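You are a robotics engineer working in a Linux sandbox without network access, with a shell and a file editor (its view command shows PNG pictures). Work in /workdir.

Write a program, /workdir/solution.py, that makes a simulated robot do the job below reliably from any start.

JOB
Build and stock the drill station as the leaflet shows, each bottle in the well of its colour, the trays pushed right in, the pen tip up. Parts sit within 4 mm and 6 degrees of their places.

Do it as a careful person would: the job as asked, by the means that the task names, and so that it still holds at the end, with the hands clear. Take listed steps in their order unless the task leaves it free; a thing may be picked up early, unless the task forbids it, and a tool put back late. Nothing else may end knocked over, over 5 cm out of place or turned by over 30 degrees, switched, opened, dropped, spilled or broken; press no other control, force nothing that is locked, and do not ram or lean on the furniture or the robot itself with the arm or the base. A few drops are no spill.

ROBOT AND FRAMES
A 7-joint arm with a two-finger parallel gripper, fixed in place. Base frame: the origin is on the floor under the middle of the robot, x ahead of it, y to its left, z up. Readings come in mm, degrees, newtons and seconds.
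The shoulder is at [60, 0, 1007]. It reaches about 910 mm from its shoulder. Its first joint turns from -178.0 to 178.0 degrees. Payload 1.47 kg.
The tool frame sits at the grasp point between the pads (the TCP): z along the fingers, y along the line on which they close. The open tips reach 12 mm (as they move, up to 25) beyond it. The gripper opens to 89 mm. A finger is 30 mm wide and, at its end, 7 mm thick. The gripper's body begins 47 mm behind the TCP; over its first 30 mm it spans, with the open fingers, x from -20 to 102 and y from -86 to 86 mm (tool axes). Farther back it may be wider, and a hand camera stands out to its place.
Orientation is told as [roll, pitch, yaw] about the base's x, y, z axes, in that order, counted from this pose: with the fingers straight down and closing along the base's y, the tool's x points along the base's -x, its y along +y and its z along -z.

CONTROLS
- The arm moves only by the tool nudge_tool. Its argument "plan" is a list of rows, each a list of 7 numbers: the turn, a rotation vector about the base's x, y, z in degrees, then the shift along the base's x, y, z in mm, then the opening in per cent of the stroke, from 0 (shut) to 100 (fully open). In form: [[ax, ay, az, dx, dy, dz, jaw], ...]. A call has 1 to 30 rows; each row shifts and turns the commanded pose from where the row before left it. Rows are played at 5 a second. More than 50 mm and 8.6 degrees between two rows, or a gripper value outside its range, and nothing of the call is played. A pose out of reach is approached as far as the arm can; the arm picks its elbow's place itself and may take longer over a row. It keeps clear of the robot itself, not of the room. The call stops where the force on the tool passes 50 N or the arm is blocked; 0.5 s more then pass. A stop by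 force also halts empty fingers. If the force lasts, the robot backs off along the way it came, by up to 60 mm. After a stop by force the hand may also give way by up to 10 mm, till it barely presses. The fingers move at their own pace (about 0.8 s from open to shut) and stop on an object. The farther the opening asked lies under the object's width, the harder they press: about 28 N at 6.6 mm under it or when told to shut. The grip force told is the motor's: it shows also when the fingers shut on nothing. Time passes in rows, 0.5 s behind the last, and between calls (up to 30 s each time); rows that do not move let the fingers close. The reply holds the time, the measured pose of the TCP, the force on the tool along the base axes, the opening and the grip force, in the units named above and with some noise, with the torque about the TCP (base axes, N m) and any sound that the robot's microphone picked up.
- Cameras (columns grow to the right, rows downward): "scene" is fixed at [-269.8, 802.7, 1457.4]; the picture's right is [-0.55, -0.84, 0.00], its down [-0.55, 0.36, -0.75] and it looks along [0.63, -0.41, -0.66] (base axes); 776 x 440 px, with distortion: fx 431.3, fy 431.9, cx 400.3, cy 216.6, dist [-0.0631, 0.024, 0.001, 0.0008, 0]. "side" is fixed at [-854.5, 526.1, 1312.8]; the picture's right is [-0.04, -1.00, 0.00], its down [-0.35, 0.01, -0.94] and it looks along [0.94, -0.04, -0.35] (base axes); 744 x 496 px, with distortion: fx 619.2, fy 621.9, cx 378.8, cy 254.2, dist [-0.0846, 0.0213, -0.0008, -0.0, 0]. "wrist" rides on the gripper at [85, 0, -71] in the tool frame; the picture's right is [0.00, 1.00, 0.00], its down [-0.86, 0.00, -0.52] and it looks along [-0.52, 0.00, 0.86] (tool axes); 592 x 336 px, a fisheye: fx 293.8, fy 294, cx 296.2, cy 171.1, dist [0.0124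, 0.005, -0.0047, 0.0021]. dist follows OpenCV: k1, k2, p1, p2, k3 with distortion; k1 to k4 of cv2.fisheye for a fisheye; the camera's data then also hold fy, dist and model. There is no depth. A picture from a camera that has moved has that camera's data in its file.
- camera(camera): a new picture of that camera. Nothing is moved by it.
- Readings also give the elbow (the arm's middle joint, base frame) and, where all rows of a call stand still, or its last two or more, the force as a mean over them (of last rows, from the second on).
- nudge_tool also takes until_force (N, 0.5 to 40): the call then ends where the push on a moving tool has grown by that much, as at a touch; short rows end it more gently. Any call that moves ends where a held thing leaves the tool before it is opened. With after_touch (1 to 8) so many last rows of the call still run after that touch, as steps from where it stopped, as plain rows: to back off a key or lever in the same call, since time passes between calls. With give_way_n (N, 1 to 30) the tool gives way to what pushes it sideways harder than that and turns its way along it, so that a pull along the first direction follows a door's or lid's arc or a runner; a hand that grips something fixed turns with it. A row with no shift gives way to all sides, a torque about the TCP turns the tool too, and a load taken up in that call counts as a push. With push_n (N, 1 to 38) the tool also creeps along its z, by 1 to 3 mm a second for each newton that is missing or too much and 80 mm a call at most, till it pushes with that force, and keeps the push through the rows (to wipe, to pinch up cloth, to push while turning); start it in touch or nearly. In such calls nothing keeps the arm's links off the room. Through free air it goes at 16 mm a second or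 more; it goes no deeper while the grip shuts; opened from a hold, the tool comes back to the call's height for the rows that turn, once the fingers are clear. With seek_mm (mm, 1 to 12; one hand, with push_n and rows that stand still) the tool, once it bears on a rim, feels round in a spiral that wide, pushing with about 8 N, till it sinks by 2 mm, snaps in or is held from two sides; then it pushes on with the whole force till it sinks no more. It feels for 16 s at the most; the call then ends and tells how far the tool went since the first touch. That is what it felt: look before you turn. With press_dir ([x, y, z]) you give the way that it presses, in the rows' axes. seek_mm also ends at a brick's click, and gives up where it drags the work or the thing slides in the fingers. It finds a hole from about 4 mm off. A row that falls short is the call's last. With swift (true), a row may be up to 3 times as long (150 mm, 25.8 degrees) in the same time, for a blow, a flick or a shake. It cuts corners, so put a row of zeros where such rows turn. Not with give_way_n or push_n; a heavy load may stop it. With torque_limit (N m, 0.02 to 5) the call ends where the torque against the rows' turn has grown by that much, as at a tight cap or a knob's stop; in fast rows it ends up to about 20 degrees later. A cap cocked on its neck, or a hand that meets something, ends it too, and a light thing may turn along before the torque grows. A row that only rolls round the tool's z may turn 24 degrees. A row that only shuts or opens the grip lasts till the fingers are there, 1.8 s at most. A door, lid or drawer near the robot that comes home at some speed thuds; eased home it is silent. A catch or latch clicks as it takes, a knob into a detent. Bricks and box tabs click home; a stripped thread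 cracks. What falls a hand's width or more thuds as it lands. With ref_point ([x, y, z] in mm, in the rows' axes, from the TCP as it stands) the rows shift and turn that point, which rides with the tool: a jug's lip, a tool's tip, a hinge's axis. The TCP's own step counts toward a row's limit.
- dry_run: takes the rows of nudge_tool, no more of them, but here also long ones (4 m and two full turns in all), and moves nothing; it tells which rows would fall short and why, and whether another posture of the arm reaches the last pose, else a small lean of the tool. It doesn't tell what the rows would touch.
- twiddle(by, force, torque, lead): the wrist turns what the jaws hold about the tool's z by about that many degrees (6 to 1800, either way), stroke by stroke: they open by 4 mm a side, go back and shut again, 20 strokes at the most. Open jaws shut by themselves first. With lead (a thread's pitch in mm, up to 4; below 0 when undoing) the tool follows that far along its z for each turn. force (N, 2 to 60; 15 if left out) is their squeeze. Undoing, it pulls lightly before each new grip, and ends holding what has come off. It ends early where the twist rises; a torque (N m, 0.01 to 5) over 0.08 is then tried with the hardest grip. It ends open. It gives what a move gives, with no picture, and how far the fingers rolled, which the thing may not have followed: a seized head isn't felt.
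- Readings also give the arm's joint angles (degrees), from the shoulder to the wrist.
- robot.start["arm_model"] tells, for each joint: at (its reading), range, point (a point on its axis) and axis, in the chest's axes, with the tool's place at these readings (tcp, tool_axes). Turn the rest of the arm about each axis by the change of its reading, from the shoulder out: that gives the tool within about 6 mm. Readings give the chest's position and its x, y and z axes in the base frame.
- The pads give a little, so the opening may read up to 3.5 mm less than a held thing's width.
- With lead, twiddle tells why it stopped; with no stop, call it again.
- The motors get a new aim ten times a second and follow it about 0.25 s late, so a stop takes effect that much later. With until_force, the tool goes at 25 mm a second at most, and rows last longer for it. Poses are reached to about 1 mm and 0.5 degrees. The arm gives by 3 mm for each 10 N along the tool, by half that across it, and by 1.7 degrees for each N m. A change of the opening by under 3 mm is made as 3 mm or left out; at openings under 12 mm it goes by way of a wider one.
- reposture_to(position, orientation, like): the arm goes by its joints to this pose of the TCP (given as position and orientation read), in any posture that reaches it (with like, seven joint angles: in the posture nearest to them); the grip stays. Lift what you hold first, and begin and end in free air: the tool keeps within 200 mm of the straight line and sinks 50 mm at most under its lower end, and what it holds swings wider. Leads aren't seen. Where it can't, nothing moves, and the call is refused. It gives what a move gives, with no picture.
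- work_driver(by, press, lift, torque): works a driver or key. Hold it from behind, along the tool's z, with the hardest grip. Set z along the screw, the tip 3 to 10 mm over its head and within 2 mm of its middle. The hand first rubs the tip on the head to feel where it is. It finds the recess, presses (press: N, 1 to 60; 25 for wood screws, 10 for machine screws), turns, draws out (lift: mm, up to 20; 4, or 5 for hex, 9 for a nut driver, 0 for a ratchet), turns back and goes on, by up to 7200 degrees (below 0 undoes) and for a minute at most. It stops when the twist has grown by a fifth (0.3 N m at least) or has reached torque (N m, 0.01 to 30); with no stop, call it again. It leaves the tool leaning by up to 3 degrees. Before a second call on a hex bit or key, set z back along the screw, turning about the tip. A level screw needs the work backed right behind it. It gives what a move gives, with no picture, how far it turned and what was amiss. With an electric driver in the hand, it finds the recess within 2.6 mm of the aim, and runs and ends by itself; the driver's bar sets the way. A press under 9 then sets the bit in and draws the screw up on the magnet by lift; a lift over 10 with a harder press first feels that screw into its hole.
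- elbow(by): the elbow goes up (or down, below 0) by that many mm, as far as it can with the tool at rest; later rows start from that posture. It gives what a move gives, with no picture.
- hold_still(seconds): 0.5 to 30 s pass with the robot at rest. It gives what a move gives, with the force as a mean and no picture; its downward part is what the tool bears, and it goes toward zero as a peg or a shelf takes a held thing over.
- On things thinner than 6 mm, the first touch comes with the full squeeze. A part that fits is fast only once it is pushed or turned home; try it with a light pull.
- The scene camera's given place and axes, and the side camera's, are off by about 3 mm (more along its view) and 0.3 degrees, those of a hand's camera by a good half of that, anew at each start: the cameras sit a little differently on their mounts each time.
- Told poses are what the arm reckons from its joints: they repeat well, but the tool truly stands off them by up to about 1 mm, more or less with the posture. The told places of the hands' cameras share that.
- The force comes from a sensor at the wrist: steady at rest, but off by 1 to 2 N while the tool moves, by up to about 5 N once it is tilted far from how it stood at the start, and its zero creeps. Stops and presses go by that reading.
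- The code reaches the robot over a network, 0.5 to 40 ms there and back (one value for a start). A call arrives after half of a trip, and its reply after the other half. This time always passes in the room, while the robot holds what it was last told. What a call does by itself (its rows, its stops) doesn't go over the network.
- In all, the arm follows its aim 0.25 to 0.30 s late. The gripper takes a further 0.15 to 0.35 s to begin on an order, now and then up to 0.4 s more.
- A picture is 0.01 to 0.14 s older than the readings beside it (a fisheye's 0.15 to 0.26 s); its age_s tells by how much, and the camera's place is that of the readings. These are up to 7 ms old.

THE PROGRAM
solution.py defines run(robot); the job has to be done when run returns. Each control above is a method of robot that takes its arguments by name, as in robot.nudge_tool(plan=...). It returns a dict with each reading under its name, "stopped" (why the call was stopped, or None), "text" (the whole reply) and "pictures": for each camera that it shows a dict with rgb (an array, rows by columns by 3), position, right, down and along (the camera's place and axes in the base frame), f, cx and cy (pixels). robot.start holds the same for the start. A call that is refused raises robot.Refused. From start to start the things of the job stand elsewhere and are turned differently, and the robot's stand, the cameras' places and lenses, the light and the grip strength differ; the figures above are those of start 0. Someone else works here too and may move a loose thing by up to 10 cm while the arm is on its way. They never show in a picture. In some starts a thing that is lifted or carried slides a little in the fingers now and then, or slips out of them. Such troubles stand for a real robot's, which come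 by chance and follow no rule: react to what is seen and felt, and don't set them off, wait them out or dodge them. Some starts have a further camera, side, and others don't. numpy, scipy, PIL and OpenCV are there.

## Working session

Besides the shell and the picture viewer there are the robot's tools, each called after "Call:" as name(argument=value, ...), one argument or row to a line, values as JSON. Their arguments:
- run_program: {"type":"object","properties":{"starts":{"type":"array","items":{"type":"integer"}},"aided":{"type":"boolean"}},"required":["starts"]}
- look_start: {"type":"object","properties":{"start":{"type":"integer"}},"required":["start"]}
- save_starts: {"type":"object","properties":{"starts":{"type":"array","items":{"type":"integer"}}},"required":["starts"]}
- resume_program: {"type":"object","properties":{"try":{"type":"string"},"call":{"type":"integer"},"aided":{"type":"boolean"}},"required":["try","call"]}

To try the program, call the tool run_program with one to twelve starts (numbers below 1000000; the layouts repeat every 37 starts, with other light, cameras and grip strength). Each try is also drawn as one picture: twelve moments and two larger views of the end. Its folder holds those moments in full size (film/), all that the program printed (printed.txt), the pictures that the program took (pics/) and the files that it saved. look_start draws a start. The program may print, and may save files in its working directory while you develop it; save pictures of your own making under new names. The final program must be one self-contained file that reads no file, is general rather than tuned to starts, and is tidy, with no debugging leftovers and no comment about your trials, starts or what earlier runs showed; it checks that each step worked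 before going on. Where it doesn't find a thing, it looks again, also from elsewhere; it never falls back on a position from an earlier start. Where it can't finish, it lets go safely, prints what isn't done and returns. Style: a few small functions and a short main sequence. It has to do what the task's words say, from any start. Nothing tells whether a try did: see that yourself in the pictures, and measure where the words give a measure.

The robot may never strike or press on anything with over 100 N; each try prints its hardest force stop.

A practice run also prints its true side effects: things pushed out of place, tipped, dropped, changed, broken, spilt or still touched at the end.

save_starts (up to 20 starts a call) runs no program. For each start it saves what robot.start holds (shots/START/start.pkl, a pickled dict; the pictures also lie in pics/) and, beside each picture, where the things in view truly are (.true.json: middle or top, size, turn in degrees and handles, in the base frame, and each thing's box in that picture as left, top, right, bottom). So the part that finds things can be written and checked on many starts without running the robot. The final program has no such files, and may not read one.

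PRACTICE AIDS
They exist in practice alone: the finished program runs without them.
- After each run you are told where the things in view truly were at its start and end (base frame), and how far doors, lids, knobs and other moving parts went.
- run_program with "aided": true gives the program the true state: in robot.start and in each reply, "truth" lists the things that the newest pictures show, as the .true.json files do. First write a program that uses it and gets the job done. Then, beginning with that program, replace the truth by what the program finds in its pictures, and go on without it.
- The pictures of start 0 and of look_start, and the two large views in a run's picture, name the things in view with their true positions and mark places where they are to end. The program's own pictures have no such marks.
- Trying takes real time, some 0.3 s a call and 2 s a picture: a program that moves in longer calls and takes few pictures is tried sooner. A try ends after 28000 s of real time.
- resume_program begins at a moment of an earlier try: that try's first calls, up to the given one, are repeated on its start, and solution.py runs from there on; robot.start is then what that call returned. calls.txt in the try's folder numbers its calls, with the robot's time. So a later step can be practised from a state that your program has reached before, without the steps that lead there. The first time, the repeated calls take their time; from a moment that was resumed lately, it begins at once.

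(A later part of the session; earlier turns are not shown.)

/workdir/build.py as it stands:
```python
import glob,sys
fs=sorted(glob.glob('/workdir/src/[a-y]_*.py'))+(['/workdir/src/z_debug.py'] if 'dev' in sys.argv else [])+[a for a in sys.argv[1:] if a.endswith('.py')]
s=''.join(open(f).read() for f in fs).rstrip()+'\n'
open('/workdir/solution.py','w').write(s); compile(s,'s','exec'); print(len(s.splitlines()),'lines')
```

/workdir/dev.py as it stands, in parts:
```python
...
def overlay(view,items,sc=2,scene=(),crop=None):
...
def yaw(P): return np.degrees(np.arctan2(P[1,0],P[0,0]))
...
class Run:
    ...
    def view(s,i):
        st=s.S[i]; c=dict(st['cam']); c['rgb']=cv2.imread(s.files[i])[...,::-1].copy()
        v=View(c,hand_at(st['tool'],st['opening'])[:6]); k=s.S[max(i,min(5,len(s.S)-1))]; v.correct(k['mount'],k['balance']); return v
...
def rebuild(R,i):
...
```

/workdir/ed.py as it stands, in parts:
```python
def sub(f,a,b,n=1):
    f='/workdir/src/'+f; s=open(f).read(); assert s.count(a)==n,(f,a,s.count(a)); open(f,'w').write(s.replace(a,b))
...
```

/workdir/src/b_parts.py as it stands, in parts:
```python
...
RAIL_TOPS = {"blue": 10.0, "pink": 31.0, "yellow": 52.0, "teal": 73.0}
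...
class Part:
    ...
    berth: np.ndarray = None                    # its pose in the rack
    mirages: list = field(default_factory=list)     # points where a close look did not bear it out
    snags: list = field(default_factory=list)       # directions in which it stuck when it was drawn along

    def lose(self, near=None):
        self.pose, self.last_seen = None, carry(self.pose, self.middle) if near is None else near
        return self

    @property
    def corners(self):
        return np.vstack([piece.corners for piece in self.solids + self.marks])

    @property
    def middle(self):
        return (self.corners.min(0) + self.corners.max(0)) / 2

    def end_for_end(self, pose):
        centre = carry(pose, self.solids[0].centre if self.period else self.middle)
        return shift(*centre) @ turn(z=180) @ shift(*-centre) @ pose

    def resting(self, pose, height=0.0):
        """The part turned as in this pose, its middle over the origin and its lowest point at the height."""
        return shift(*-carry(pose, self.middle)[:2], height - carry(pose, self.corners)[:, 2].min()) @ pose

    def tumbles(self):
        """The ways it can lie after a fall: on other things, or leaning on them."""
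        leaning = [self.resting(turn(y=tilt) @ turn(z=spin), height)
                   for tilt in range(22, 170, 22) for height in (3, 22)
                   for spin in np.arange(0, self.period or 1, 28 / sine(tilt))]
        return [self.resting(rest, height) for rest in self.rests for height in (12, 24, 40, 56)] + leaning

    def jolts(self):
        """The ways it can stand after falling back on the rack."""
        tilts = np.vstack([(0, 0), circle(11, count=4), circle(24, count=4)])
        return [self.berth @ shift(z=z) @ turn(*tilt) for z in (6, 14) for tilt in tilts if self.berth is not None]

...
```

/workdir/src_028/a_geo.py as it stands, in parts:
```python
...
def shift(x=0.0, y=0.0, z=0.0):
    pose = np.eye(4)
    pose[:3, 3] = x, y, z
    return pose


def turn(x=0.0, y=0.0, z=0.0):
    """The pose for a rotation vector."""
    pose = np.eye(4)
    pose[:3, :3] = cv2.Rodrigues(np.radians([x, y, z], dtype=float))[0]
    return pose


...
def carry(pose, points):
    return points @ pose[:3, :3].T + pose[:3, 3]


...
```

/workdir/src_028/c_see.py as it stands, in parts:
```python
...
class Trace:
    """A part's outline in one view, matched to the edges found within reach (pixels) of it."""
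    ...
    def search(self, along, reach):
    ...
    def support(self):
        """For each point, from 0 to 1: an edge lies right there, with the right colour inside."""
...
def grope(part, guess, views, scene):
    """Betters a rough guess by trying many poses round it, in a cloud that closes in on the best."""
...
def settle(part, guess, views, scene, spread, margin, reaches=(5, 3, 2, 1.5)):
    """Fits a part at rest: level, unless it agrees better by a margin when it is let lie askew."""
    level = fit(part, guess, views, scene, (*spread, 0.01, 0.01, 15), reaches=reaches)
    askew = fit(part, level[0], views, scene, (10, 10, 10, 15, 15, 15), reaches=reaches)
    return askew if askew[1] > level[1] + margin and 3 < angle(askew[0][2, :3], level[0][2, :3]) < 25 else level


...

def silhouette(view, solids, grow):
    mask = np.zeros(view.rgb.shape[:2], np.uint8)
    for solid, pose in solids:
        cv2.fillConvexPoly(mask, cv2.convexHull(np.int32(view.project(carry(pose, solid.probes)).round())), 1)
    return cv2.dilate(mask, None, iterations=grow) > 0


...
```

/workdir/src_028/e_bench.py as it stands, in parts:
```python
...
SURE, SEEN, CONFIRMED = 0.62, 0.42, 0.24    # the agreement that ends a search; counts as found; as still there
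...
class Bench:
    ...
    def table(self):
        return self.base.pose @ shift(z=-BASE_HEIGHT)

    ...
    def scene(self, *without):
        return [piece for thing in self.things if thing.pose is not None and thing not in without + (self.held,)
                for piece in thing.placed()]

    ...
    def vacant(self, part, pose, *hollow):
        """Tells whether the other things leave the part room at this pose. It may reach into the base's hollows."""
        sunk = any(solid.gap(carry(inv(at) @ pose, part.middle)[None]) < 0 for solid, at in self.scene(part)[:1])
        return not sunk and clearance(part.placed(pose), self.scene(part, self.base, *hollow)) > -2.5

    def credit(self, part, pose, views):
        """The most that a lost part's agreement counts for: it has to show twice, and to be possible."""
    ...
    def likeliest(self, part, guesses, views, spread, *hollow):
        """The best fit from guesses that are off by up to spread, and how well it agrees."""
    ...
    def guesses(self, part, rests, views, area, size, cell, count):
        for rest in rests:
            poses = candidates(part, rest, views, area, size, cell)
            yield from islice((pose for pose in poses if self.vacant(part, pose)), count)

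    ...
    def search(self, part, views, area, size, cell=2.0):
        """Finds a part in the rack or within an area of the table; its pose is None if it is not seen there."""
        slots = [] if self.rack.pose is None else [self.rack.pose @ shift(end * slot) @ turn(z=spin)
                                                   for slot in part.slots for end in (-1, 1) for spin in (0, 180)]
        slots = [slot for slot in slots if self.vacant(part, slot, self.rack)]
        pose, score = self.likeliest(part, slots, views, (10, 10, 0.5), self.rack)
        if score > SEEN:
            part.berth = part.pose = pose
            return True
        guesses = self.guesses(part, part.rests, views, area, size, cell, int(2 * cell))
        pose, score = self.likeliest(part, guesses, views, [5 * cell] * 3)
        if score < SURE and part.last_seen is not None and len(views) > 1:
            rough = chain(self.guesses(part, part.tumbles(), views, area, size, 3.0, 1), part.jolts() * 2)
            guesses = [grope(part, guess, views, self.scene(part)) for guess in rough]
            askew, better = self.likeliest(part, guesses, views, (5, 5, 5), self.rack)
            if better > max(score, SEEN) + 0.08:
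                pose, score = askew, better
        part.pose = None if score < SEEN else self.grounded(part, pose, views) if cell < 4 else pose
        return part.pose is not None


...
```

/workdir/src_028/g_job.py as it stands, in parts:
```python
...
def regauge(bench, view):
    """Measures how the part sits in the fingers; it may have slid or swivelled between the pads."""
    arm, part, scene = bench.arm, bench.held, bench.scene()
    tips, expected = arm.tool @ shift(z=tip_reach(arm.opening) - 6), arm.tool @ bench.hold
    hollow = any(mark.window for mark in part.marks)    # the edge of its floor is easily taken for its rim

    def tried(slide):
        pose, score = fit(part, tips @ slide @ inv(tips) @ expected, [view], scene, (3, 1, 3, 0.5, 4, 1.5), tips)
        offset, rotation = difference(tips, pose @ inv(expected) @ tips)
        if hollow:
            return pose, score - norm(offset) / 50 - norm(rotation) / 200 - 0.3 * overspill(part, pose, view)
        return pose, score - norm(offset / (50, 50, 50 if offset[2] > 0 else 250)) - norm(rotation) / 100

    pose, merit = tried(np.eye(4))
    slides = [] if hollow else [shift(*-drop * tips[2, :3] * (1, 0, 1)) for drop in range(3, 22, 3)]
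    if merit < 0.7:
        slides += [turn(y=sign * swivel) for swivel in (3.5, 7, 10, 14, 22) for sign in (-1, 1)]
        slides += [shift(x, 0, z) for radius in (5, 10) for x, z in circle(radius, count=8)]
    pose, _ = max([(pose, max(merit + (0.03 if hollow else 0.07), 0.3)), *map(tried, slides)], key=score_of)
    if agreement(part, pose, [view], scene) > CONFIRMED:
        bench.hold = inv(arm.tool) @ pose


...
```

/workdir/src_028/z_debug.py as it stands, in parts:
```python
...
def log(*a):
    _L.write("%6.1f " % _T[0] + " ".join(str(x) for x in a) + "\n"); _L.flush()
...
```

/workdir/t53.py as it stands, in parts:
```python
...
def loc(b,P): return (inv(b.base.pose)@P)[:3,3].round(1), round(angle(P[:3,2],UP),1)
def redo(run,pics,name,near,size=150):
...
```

View /workdir/a.png

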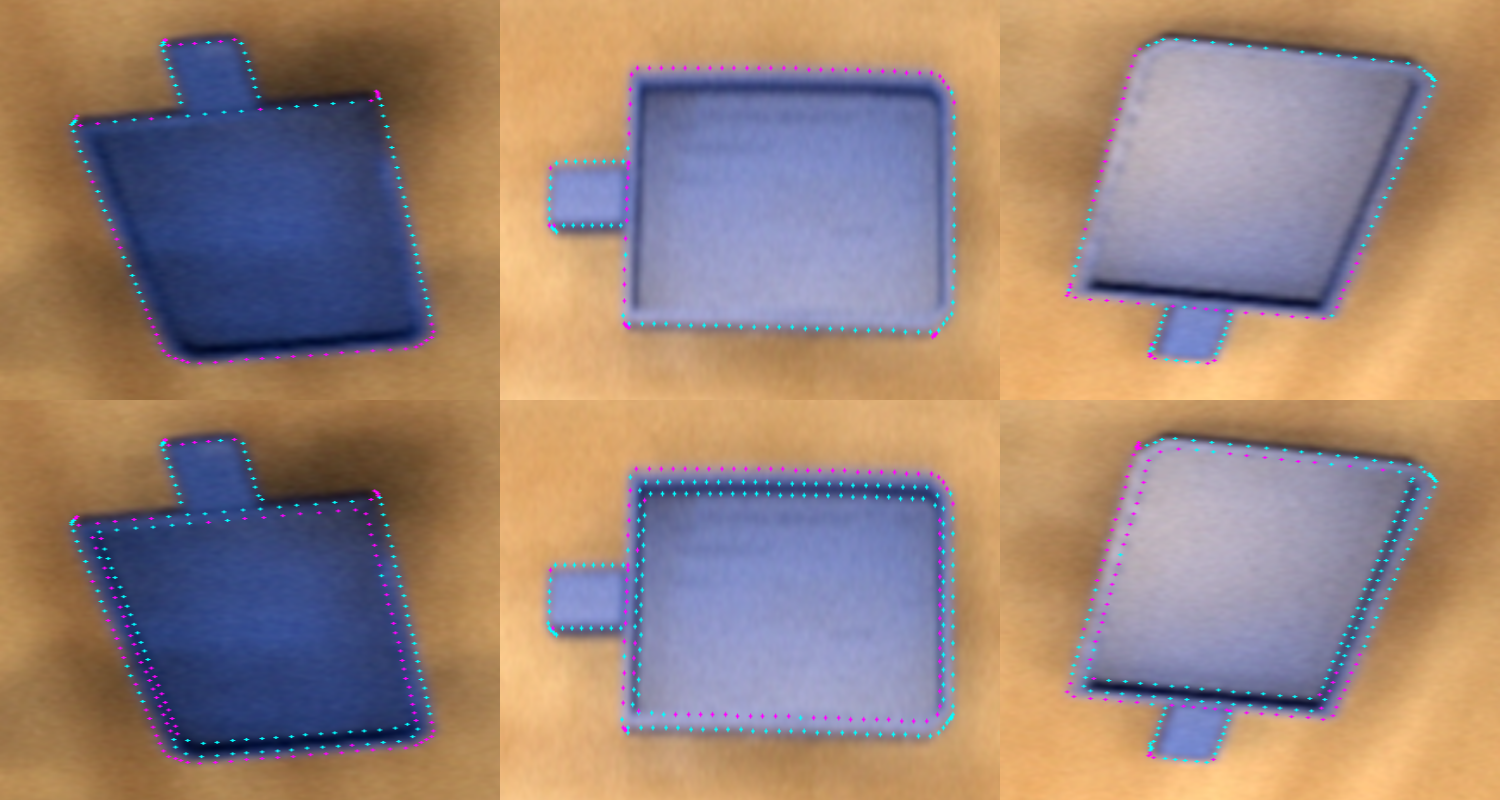

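```bash
cd /workdir && cat > t64.py <<'E'
from t53 import *
R=Run('028_start60')
for pics,near in (([72,73,74],(40,-135,0)),):
    b,N,S=rebuild(R,pics[-1]); p=N['blue tray']; V=[R.view(i) for i in pics]
    p.pose=None; p.last_seen=carry(b.base.pose,np.array(near,float))
    area=shift(*p.last_seen[:2]-b.table[:2,3])@b.table
    G=list(b.guesses(p,p.rests,V,area,(150,150),2.0,4))
    for g in G:
        P,s=settle(p,g,V,b.scene(p),[10]*3,0.04); print(loc(b,g),round(yaw(inv(b.base.pose)@g)),'->',loc(b,P),round(s,2),round(b.credit(p,P,V),2),b.vacant(p,P))
    print(b.likeliest(p,G,V,[10]*3)[1])
print([(i,st['why']) for i,st in enumerate(R.S) if 70<i<100])
E
python t64.py
```

```text
(array([  89.7, -135.2,  -17. ]), np.float64(0.0)) -90 -> (array([  89.2, -135.5,  -20.5]), np.float64(0.0)) 0.59 0.82 True
(array([  -7.7, -134. ,  -17. ]), np.float64(0.0)) 89 -> (array([  -6.8, -134.8,  -20.2]), np.float64(0.0)) 0.46 0.69 True
(array([  65.7, -135.2,  -17. ]), np.float64(0.0)) -90 -> (array([  65.5, -135.4,  -19.4]), np.float64(0.0)) 0.22 0.42 True
(array([  60.8, -164.7,  -17. ]), np.float64(0.0)) -179 -> (array([  61.2, -162.9,  -20.1]), np.float64(0.0)) 0.25 0.0 False
(array([  -4. , -120.5,  -22. ]), np.float64(90.0)) 0 -> (array([  -5.3, -121.4,  -19.7]), np.float64(90.0)) 0.14 0.28 True
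(array([  40.2, -135.5,  -22. ]), np.float64(90.0)) 178 -> (array([  39.7, -135.5,  -17.4]), np.float64(90.0)) 0.11 0.3 True
(array([  48.7, -135.5,  -22. ]), np.float64(90.0)) 173 -> (array([  56.7, -138. ,  -25.6]), np.float64(88.2)) 0.17 0.39 True
(array([  38. , -172.5,  -22. ]), np.float64(90.0)) 0 -> (array([  38.8, -172.8,  -19.2]), np.float64(90.0)) 0.19 0.4 True
0.5895314524042534
[(71, 'line_up'), (72, 'look'), (73, 'look'), (74, 'look'), (75, 'look'), (76, 'look'), (77, 'look'), (78, 'look'), (79, 'look'), (80, 'look'), (81, 'take'), (82, 'take'), (83, 'line_up'), (84, 'look'), (85, 'look'), (86, 'look'), (87, 'take'), (88, 'take'), (89, 'line_up'), (90, 'look'), (91, 'look'), (92, 'look'), (93, 'take'), (94, 'take'), (95, 'line_up'), (96, 'look'), (97, 'look'), (98, 'look'), (99, 'take')]
```

```bash
cd /workdir && cat t44.py; python t44.py 028_start60 90 92 96 97 98 99 100 101 102
```

```text
from dev import *
R=Run(sys.argv[1]); ims=[R.show(int(i),1) for i in sys.argv[2:]]
for im,i in zip(ims,sys.argv[2:]): cv2.putText(im,i,(5,20),0,.7,(255,255,0),2)
while len(ims)%2: ims.append(ims[0]*0)
save(np.vstack([np.hstack(ims[i:i+2]) for i in range(0,len(ims),2)]),'a.png') if 0 else cv2.imwrite('a.png',np.vstack([np.hstack(ims[i:i+2]) for i in range(0,len(ims),2)])[...,::-1])
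```

View /workdir/a.png

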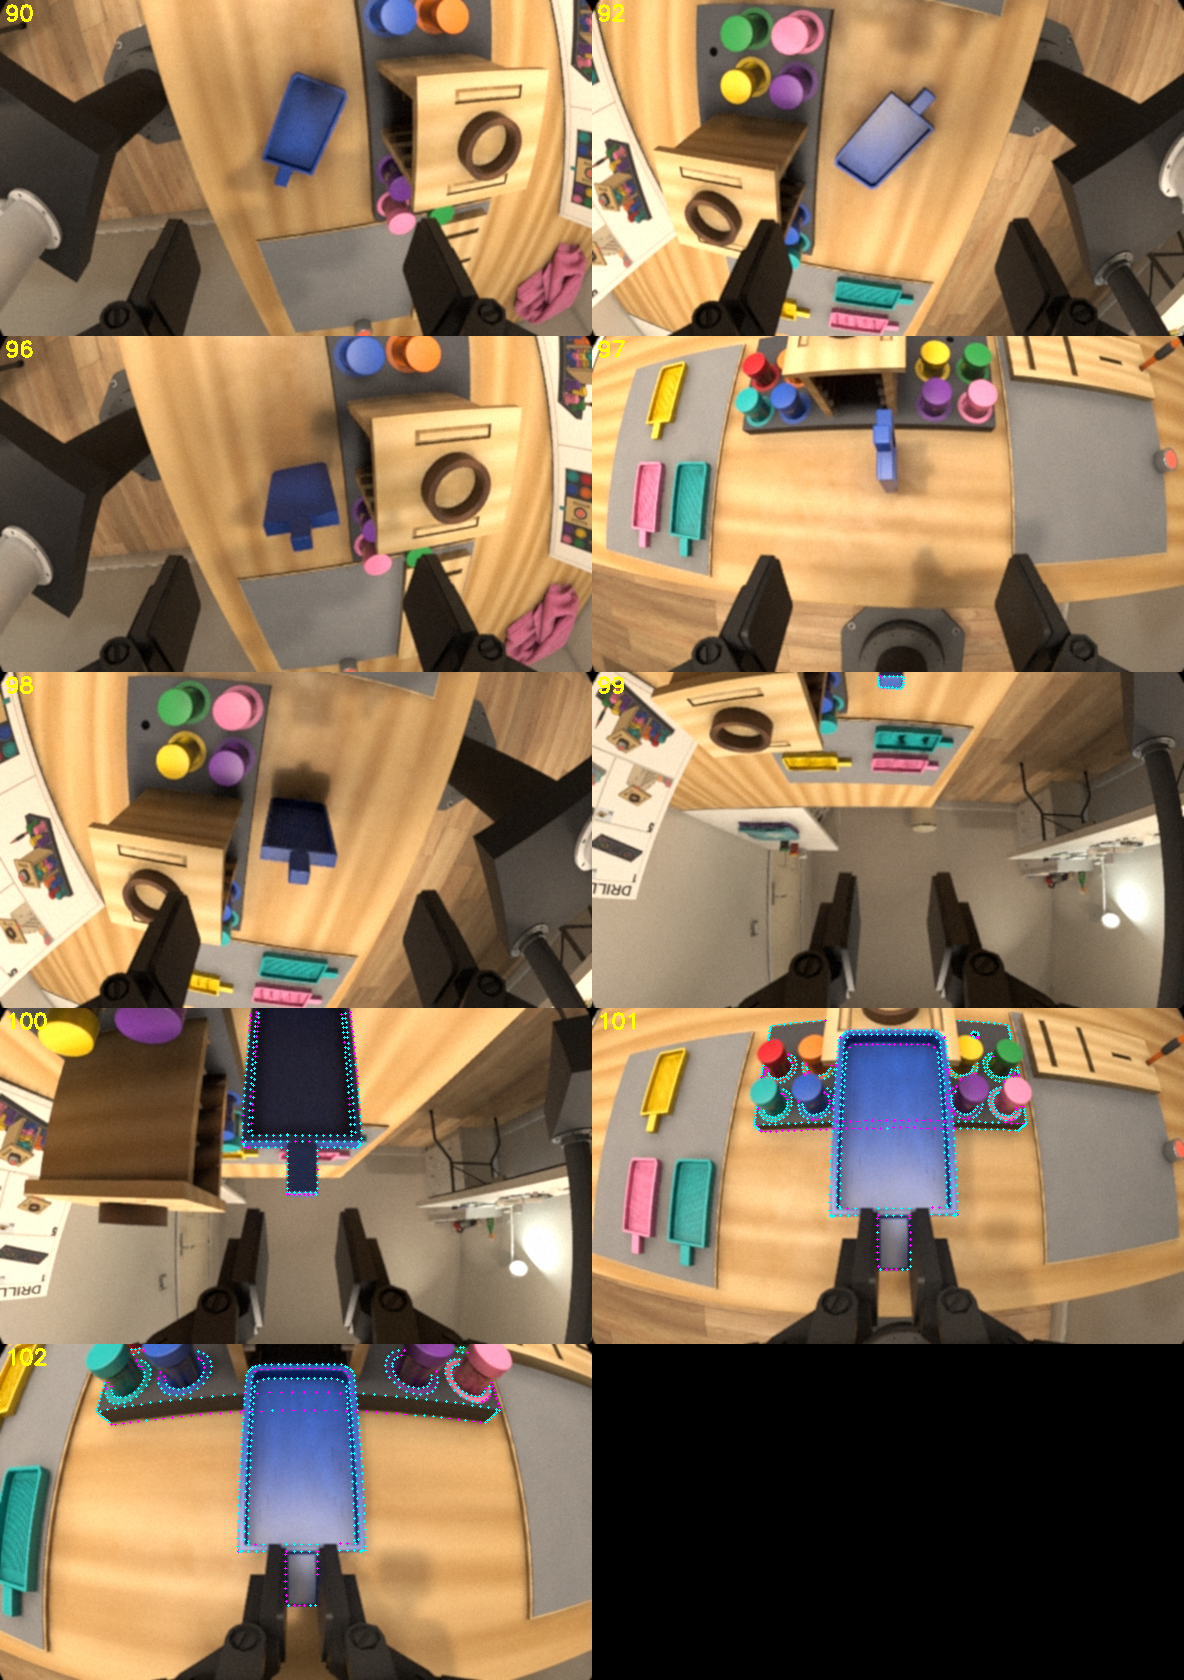

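```bash
cd /workdir && cat > t64.py <<'E'
from t53 import *
import re
def marked(part,pose,views,scene):
    traces=[Trace(view,part,pose,scene,1.5) for view in views]
    return np.concatenate([t.support()[t.index>=len(part.solids)] for t in traces]).mean()
for d in sorted(glob.glob('runs/02[3-8]_start*')):
    L=[l for l in open(d+'/log.txt') if re.search(r'search \w+ tray 3',l)]
    if not L: continue
    R=Run(d[5:])
    if len(R.files)!=len(R.S) or len(R.S)>=200: continue
    # searches: three looks in a row after which the tray's pose is known
    for i in range(12,len(R.S)-3):
        if all(R.S[i+k]['why']=='look' for k in range(3)) and R.S[i-1]['why']!='look':
            for n in RAIL_TOPS:
                n+=' tray'
                if R.S[i]['poses'].get(n) is None and R.S[i+3]['poses'].get(n) is not None:
                    b,N,S=rebuild(R,i+3); p=N[n]; V=[R.view(i+k) for k in range(3)]; P=p.pose
                    F=P@shift(z=5.5)@turn(y=180)@shift(z=-5.5)
                    out=[]
                    for Q in (P,F):
                        Q,s=settle(p,Q,V,b.scene(p),[5]*3,0.04)
                        out.append((round(Q[2,2],1),round(s,2),round(marked(p,Q,V,b.scene(p)),2) if Q[2,2]>-.5 else None))
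                    print(d[5:],i,n,[tuple(x if x is None else float(x) for x in o) for o in out],flush=True)
E
time python t64.py 2>&1 | grep -v Warn
```

```text
023_start15 93 blue tray [(1.0, 0.85, 0.89), (-1.0, 0.81, None)]
023_start15 102 pink tray [(1.0, 0.91, 0.92), (-1.0, 0.89, None)]
023_start15 111 yellow tray [(1.0, 0.92, 0.94), (-1.0, 0.7, None)]
023_start15 123 teal tray [(1.0, 0.83, 0.89), (-1.0, 0.73, None)]
023_start15 129 teal tray [(1.0, 0.81, 0.83), (-1.0, 0.72, None)]
023_start17 83 blue tray [(1.0, 0.83, 0.85), (-1.0, 0.76, None)]
023_start17 93 pink tray [(1.0, 0.92, 0.94), (-1.0, 0.88, None)]
023_start17 103 yellow tray [(1.0, 0.95, 0.96), (-1.0, 0.94, None)]
023_start18 84 blue tray [(1.0, 0.76, 0.77), (-1.0, 0.72, None)]
023_start19 71 blue tray [(1.0, 0.78, 0.87), (-1.0, 0.81, None)]
023_start19 91 teal tray [(1.0, 0.84, 0.9), (-1.0, 0.7, None)]
023_start23 77 blue tray [(1.0, 0.75, 0.78), (-1.0, 0.72, None)]
023_start4 96 pink tray [(1.0, 0.82, 0.76), (-1.0, 0.87, None)]
024_start4 14 pink tray [(1.0, 0.89, 0.89), (-1.0, 0.86, None)]
025_start22 15 blue tray [(0.0, 0.67, 0.68), (-0.0, 0.52, 0.28)]
026_start1 82 pink tray [(1.0, 0.94, 0.94), (-1.0, 0.94, None)]
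026_start29 93 yellow tray [(1.0, 0.92, 0.94), (-1.0, 0.7, None)]
026_start32 87 yellow tray [(1.0, 0.92, 0.95), (-1.0, 0.69, None)]
026_start4 104 yellow tray [(1.0, 0.83, 0.79), (-1.0, 0.67, None)]
027_start42 95 pink tray [(1.0, 0.93, 0.96), (-1.0, 0.92, None)]
027_start42 107 yellow tray [(1.0, 0.91, 0.94), (-1.0, 0.74, None)]
027_start44 103 teal tray [(1.0, 0.74, 0.79), (-1.0, 0.7, None)]
027_start44 108 teal tray [(1.0, 0.75, 0.86), (-1.0, 0.7, None)]
027_start47 92 teal tray [(1.0, 0.87, 0.94), (-1.0, 0.76, None)]
027_start51 88 yellow tray [(1.0, 0.77, 0.8), (-1.0, 0.64, None)]
027_start52 112 blue tray [(1.0, 0.89, 0.93), (-1.0, 0.84, None)]
027_start52 121 pink tray [(1.0, 0.84, 0.91), (-1.0, 0.78, None)]
027_start52 126 pink tray [(1.0, 0.87, 0.96), (-1.0, 0.51, None)]
027_start52 135 yellow tray [(1.0, 0.92, 0.97), (-1.0, 0.64, None)]
027_start52 147 teal tray [(1.0, 0.81, 0.84), (-1.0, 0.68, None)]
028_start54 72 blue tray [(1.0, 0.71, 0.72), (-1.0, 0.75, None)]
028_start57 85 blue tray [(1.0, 0.78, 0.89), (-1.0, 0.76, None)]
028_start60 84 blue tray [(1.0, 0.6, 0.73), (-1.0, 0.66, None)]
028_start60 90 blue tray [(-1.0, 0.74, None), (1.0, 0.58, 0.67)]
028_start60 96 blue tray [(0.0, 0.47, 0.49), (-0.0, 0.38, 0.18)]
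028_start61 99 blue tray [(1.0, 0.79, 0.9), (-1.0, 0.84, None)]
028_start65 94 yellow tray [(1.0, 0.87, 0.91), (-1.0, 0.61, None)]
028_start65 99 yellow tray [(1.0, 0.82, 0.85), (-1.0, 0.58, None)]
028_start89 104 teal tray [(1.0, 0.83, 0.81), (-1.0, 0.74, None)]
real	0m51.108s
user	0m49.844s
sys	0m0.253s
```

```bash
cd /workdir && python - <<'E'
from ed import *
sub('b_parts.py','''    def end_for_end(self, pose):
''','''    @property
    def hollow(self):
        return any(mark.window for mark in self.marks)

    def overturned(self, pose):
        return pose @ shift(*self.middle) @ turn(y=180) @ shift(*-self.middle)

    def end_for_end(self, pose):
''')
sub('c_see.py','''def silhouette(view, solids, grow):
''','''def hollow_shows(part, pose, views, scene):
    """Tells whether the part's hollow is seen where it should be; its outline is the same either way up."""
    traces = [Trace(view, part, pose, scene, 1.5) for view in views]
    support = np.concatenate([trace.support()[trace.index >= len(part.solids)] for trace in traces])
    return part.hollow and support.sum() > 0.55 * max(len(support), 40)


def silhouette(view, solids, grow):
''')
sub('e_bench.py','''        if score < SURE and part.last_seen is not None and len(views) > 1:
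            rough = chain(self.guesses(part, part.tumbles(), views, area, size, 3.0, 1), part.jolts() * 2)
            guesses = [grope(part, guess, views, self.scene(part)) for guess in rough]
''','''        sure = score > SURE or score > SEEN and hollow_shows(part, pose, views, self.scene(part))
        if not sure and part.last_seen is not None and len(views) > 1:
            rough = chain(self.guesses(part, part.tumbles(), views, area, size, 3.0, 1), part.jolts() * 2)
            guesses = [grope(part, guess, views, self.scene(part)) for guess in rough]
            guesses += [part.overturned(pose)] if score > SEEN and part.hollow else []
''')
sub('g_job.py','''    hollow = any(mark.window for mark in part.marks)    # the edge of its floor is easily taken for its rim

''','''
''')
sub('g_job.py','''        if hollow:
            return pose''','''        if part.hollow:     # the edge of its floor is easily taken for its rim
            return pose''')
sub('g_job.py','slides = [] if hollow else','slides = [] if part.hollow else')
sub('g_job.py','(0.03 if hollow else 0.07)','(0.03 if part.hollow else 0.07)')
E
grep -n "hollow" src/[a-g]_*.py; awk 'length>120' src/[a-g]_*.py
cat > t64.py <<'E'
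from t53 import *
for pics,near in (([72,73,74],(40,-135,0)),([75,76,77],(30,-135,0)),([78,79,80],(20,-150,0)),([90,91,92],(30,-120,0)),([96,97,98],(30,-110,0))):
    redo('028_start60',pics,'blue tray',near)
E
time python t64.py
```

```text
src/a_geo.py:76:        self.window = window    # for a piece at the bottom of a hollow: the opening through which it is seen
src/b_parts.py:50:    def hollow(self):
src/c_see.py:226:def hollow_shows(part, pose, views, scene):
src/c_see.py:227:    """Tells whether the part's hollow is seen where it should be; its outline is the same either way up."""
src/c_see.py:230:    return part.hollow and support.sum() > 0.55 * max(len(support), 40)
src/e_bench.py:141:    def vacant(self, part, pose, *hollow):
src/e_bench.py:142:        """Tells whether the other things leave the part room at this pose. It may reach into the base's hollows."""
src/e_bench.py:144:        return not sunk and clearance(part.placed(pose), self.scene(part, self.base, *hollow)) > -2.5
src/e_bench.py:156:    def likeliest(self, part, guesses, views, spread, *hollow):
src/e_bench.py:163:                 for pose, score in found if score > SEEN and self.vacant(part, pose, *hollow)]
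src/e_bench.py:190:        sure = score > SURE or score > SEEN and hollow_shows(part, pose, views, self.scene(part))
src/e_bench.py:194:            guesses += [part.overturned(pose)] if score > SEEN and part.hollow else []
src/g_job.py:54:        if part.hollow:     # the edge of its floor is easily taken for its rim
src/g_job.py:59:    slides = [] if part.hollow else [shift(*-drop * tips[2, :3] * (1, 0, 1)) for drop in range(3, 22, 3)]
src/g_job.py:63:    pose, _ = max([(pose, max(merit + (0.03 if part.hollow else 0.07), 0.3)), *map(tried, slides)], key=score_of)
028_start60 blue tray True ((array([  89.2, -135.3,  -22. ]), np.float64(0.0)), np.float64(0.56)) 3s
028_start60 blue tray True ((array([  74.9, -139.3,   -8.9]), np.float64(174.5)), np.float64(0.42)) 83s
028_start60 blue tray True ((array([  68.4, -152.2,  -22. ]), np.float64(0.0)), np.float64(0.59)) 2s
028_start60 blue tray True ((array([ -22.7, -104.9,  -22. ]), np.float64(0.0)), np.float64(0.55)) 2s
028_start60 blue tray True ((array([  25.1, -108.7,  -22. ]), np.float64(90.0)), np.float64(0.45)) 71s
real	2m47.660s
user	2m47.194s
sys	0m0.162s
```

```bash
cd /workdir && cat > t64.py <<'E'
from t53 import *
def marked(part,pose,views,scene):
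    traces=[Trace(view,part,pose,scene,1.5) for view in views]
    return np.concatenate([t.support()[t.index>=len(part.solids)] for t in traces]).mean()
R=Run('028_start60')
for pics,near in (([75,76,77],(30,-135,0)),):
    b,N,S=rebuild(R,pics[-1]); p=N['blue tray']; V=[R.view(i) for i in pics]
    p.pose=None; p.last_seen=carry(b.base.pose,np.array(near,float))
    area=shift(*p.last_seen[:2]-b.table[:2,3])@b.table
    G=list(b.guesses(p,p.rests[:1],V,area,(150,150),2.0,4))
    G+=[p.overturned(b.base.pose@shift(74.9,-139.3,-8.9)@turn(z=-91)@turn(y=180))]
    out=[]
    for g in G:
        P,s=settle(p,g,V,b.scene(p),[10]*3,0.04); print(loc(b,g),round(yaw(inv(b.base.pose)@g)),'->',loc(b,P),round(s,2),round(b.credit(p,P,V),2),b.vacant(p,P),marked(p,P,V,b.scene(p))); out.append(P)
    cv2.imwrite('a.png',np.vstack([np.hstack([cv2.resize(overlay(v,[(p,Q)],3,b.scene(p),40),(500,400)) for v in V]) for Q in (out[0],out[-1])])[...,::-1])
E
python t64.py
```

```text
(array([  75.7, -139.2,  -17. ]), np.float64(0.0)) -90 -> (array([  75.3, -139.2,  -21.4]), np.float64(0.0)) 0.56 0.81 True 0.5348378466284935
(array([ -21.7, -138. ,  -17. ]), np.float64(0.0)) 89 -> (array([ -20.8, -138.3,  -20.8]), np.float64(0.0)) 0.46 0.67 True 0.5155997450124752
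(array([  49.7, -139.2,  -17. ]), np.float64(0.0)) -90 -> (array([  51.5, -139.2,  -21.3]), np.float64(0.0)) 0.23 0.44 True 0.2511294668610592
(array([  46.8, -166.7,  -17. ]), np.float64(0.0)) -179 -> (array([  47.6, -166.5,  -20.5]), np.float64(0.0)) 0.23 0.0 True 0.2244868663049131
(array([  74.9, -139.3,  -19.9]), np.float64(0.0)) -91 -> (array([  75.3, -139.3,  -21.4]), np.float64(0.0)) 0.57 0.81 True 0.5437122499050172
```

View /workdir/a.png

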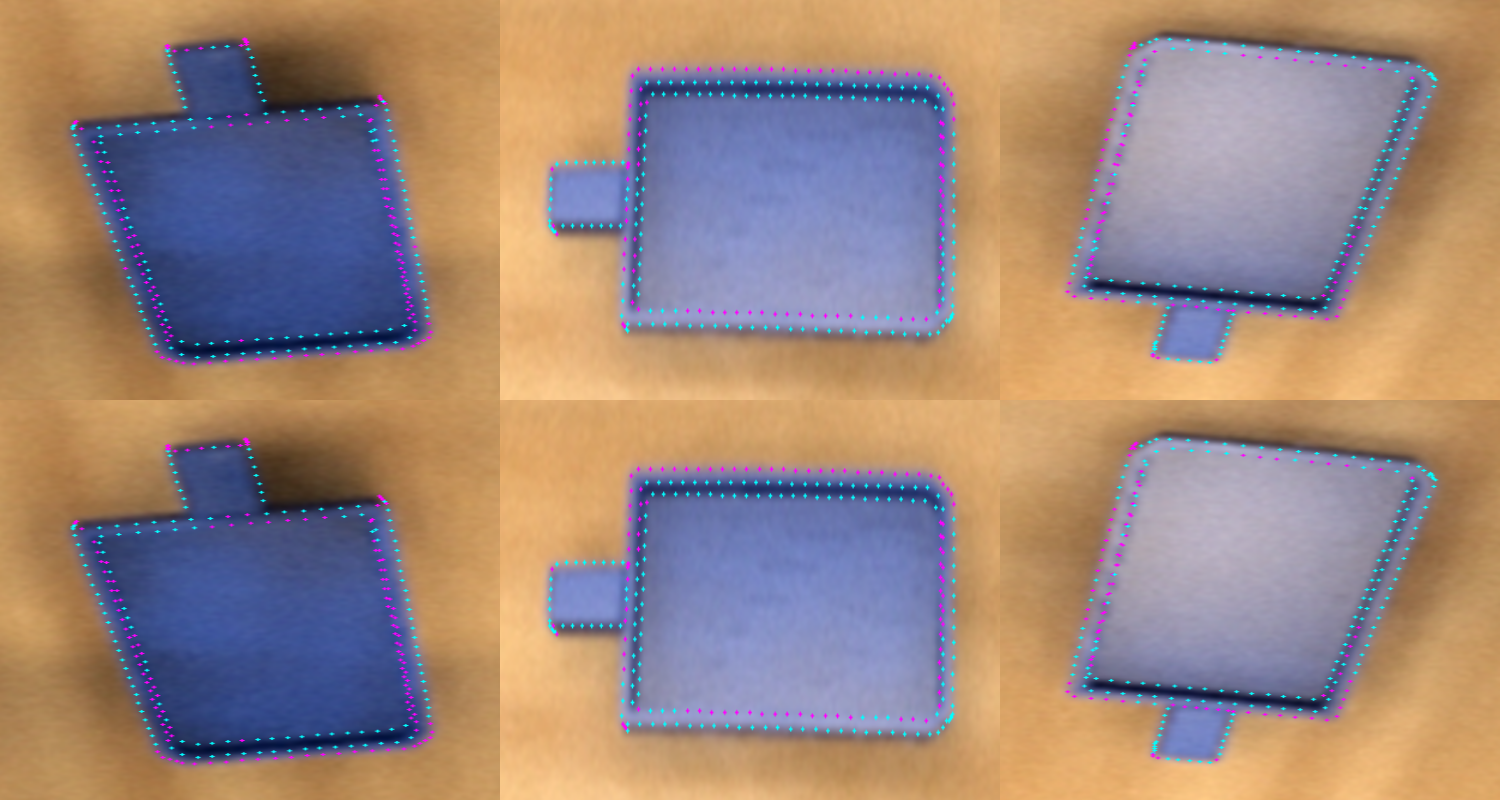

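```bash
cd /workdir && python - <<'E'
from ed import *
sub('c_see.py','support.sum() > 0.55 *','support.sum() > 0.45 *')
sub('e_bench.py','def vacant(self, part, pose, *hollow):','def vacant(self, part, pose, *holder):')
sub('e_bench.py','self.scene(part, self.base, *hollow)','self.scene(part, self.base, *holder)')
sub('e_bench.py','views, spread, *hollow):','views, spread, *holder):')
sub('e_bench.py','self.vacant(part, pose, *hollow)]','self.vacant(part, pose, *holder)]')
E
./lg.sh 028_start65 1040 1056 170 | grep -v swing; ./lg.sh 028_start65 1165 1190 170 | grep -v swing; python t44.py 028_start65 97 98
```

```text
1040.5 glide [143.1,-135.2,34] err [-0.2,-0.3,-0.2] [0,0,0] F [0.1,0.8,0] w 24.1 J0,59 
1041.5 glide [143.1,-135.2,69.2] err [-0.2,-0.3,-0] [0.1,-0.1,0] F [0.1,0.6,0.7] w 24.1 J0,59 
1047.2 grip 89.0 -> 88.9 0.1 F [0,0.6,0.2]
1054.2 search yellow tray 3 ([31,-133.4,-22],'yaw 90 tilt 0.0 score 0.83')
1054.2 PLAN yellow tray lean 15/15 cost 12.7 w 13.8 [11,7,1,133,15,51,42] [13,-48,24,165,30,49,144]
1165.8 search yellow tray 3 ([14.5,-133.3,-22],'yaw 89 tilt 0.0 score 0.81')
1165.8 PLAN yellow tray lean 15/15 cost 12.7 w 13.8 [13,5,1,135,16,50,43] [13,-48,24,165,30,49,144]
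1170.5 grip 29.8 -> 30.4 0.0 F [0.2,0.7,0.4]
1173.2 fit take yellow tray pic 110 score 0.80 d [-0.4,-0.4,0.4] [-0,0,0]
1174.1 glide [135,-134.9,67] err [-1.1,0.7,-0.4] [0.1,-0.1,-0.1] F [0.2,0.8,0.6] w 30.4 J16,43 
1178.5 glide [135.6,-135.6,40.2] err [-0.5,-0,0.4] [-0,-0,-0.2] F [0,0.5,0.8] w 30.4 J18,41 5 
1179.3 fit take yellow tray pic 111 score 0.56 d [-0.1,-0,-0.1] [0,0,-0.1]
1180.2 glide [135.8,-135.5,40.4] err [-0.2,0.2,0.6] [-0,-0,-0.2] F [-0.1,0.5,0.9] w 30.4 J18,41 
1182.9 glide [136.2,-135.4,14] err [0.2,0.3,0.3] [-0,-0,-0.2] F [0.1,0.7,0.5] w 30.4 J18,40 5 
1184.9 glide [136,-135.6,7] err [-0,0.1,-0.7] [-0,-0,-0.2] F [0.2,0.7,0.5] w 30.4 J18,40 3 
1186.3 grip 0 -> 14.0 28.6 F [0.1,0.6,0.6]
1188.2 glide [135.7,-135.9,27.8] err [-0.3,-0.1,0.1] [-0,-0,-0.2] F [-0.2,0.6,0] w 14.0 J17,41 
1189.2 glide [135.7,-135.9,67.6] err [-0.3,-0.2,-0.1] [-0,-0.1,-0.2] F [0.1,0.8,0.1] w 14.0 J15,43 
```

View /workdir/a.png

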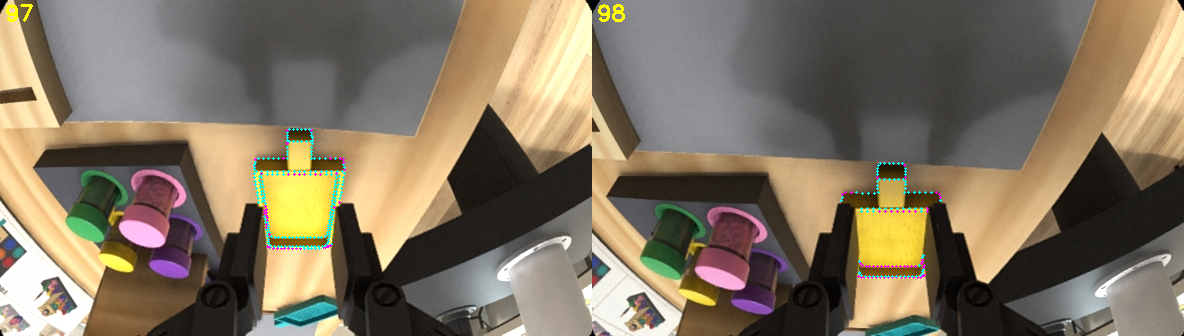

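```bash
cd /workdir && python build.py dev && python -c "import ast;ast.parse(open('solution.py').read())" && python t8.py 3 2>&1 | tail -5
```

```text
1829 lines
3 92s red 0/0 c5 v18 | orange[PARK] 0/0 c1 v211 | orange 35/55 c13 v17 | yellow 30/30 c11 v213 | green 0/0 c1 v212 | teal 0/0 c1 v19 | blue[PARK] 15/0 c8 v318 | blue 45/45 c13 v28 | purple 0/0 c0 v28 | left 0/0 c2 v16 | right 10/10 c7 v18 | back 10/10 c11 v110 | roof 0/0 c2 v18 | blueT 15/15 c9H v27 | pinkT 15/15 c6 v19 | yellowT 25/25 c16 v111 | tealT 15/15 c6 v17 | pen 15/15 c4 v18
```

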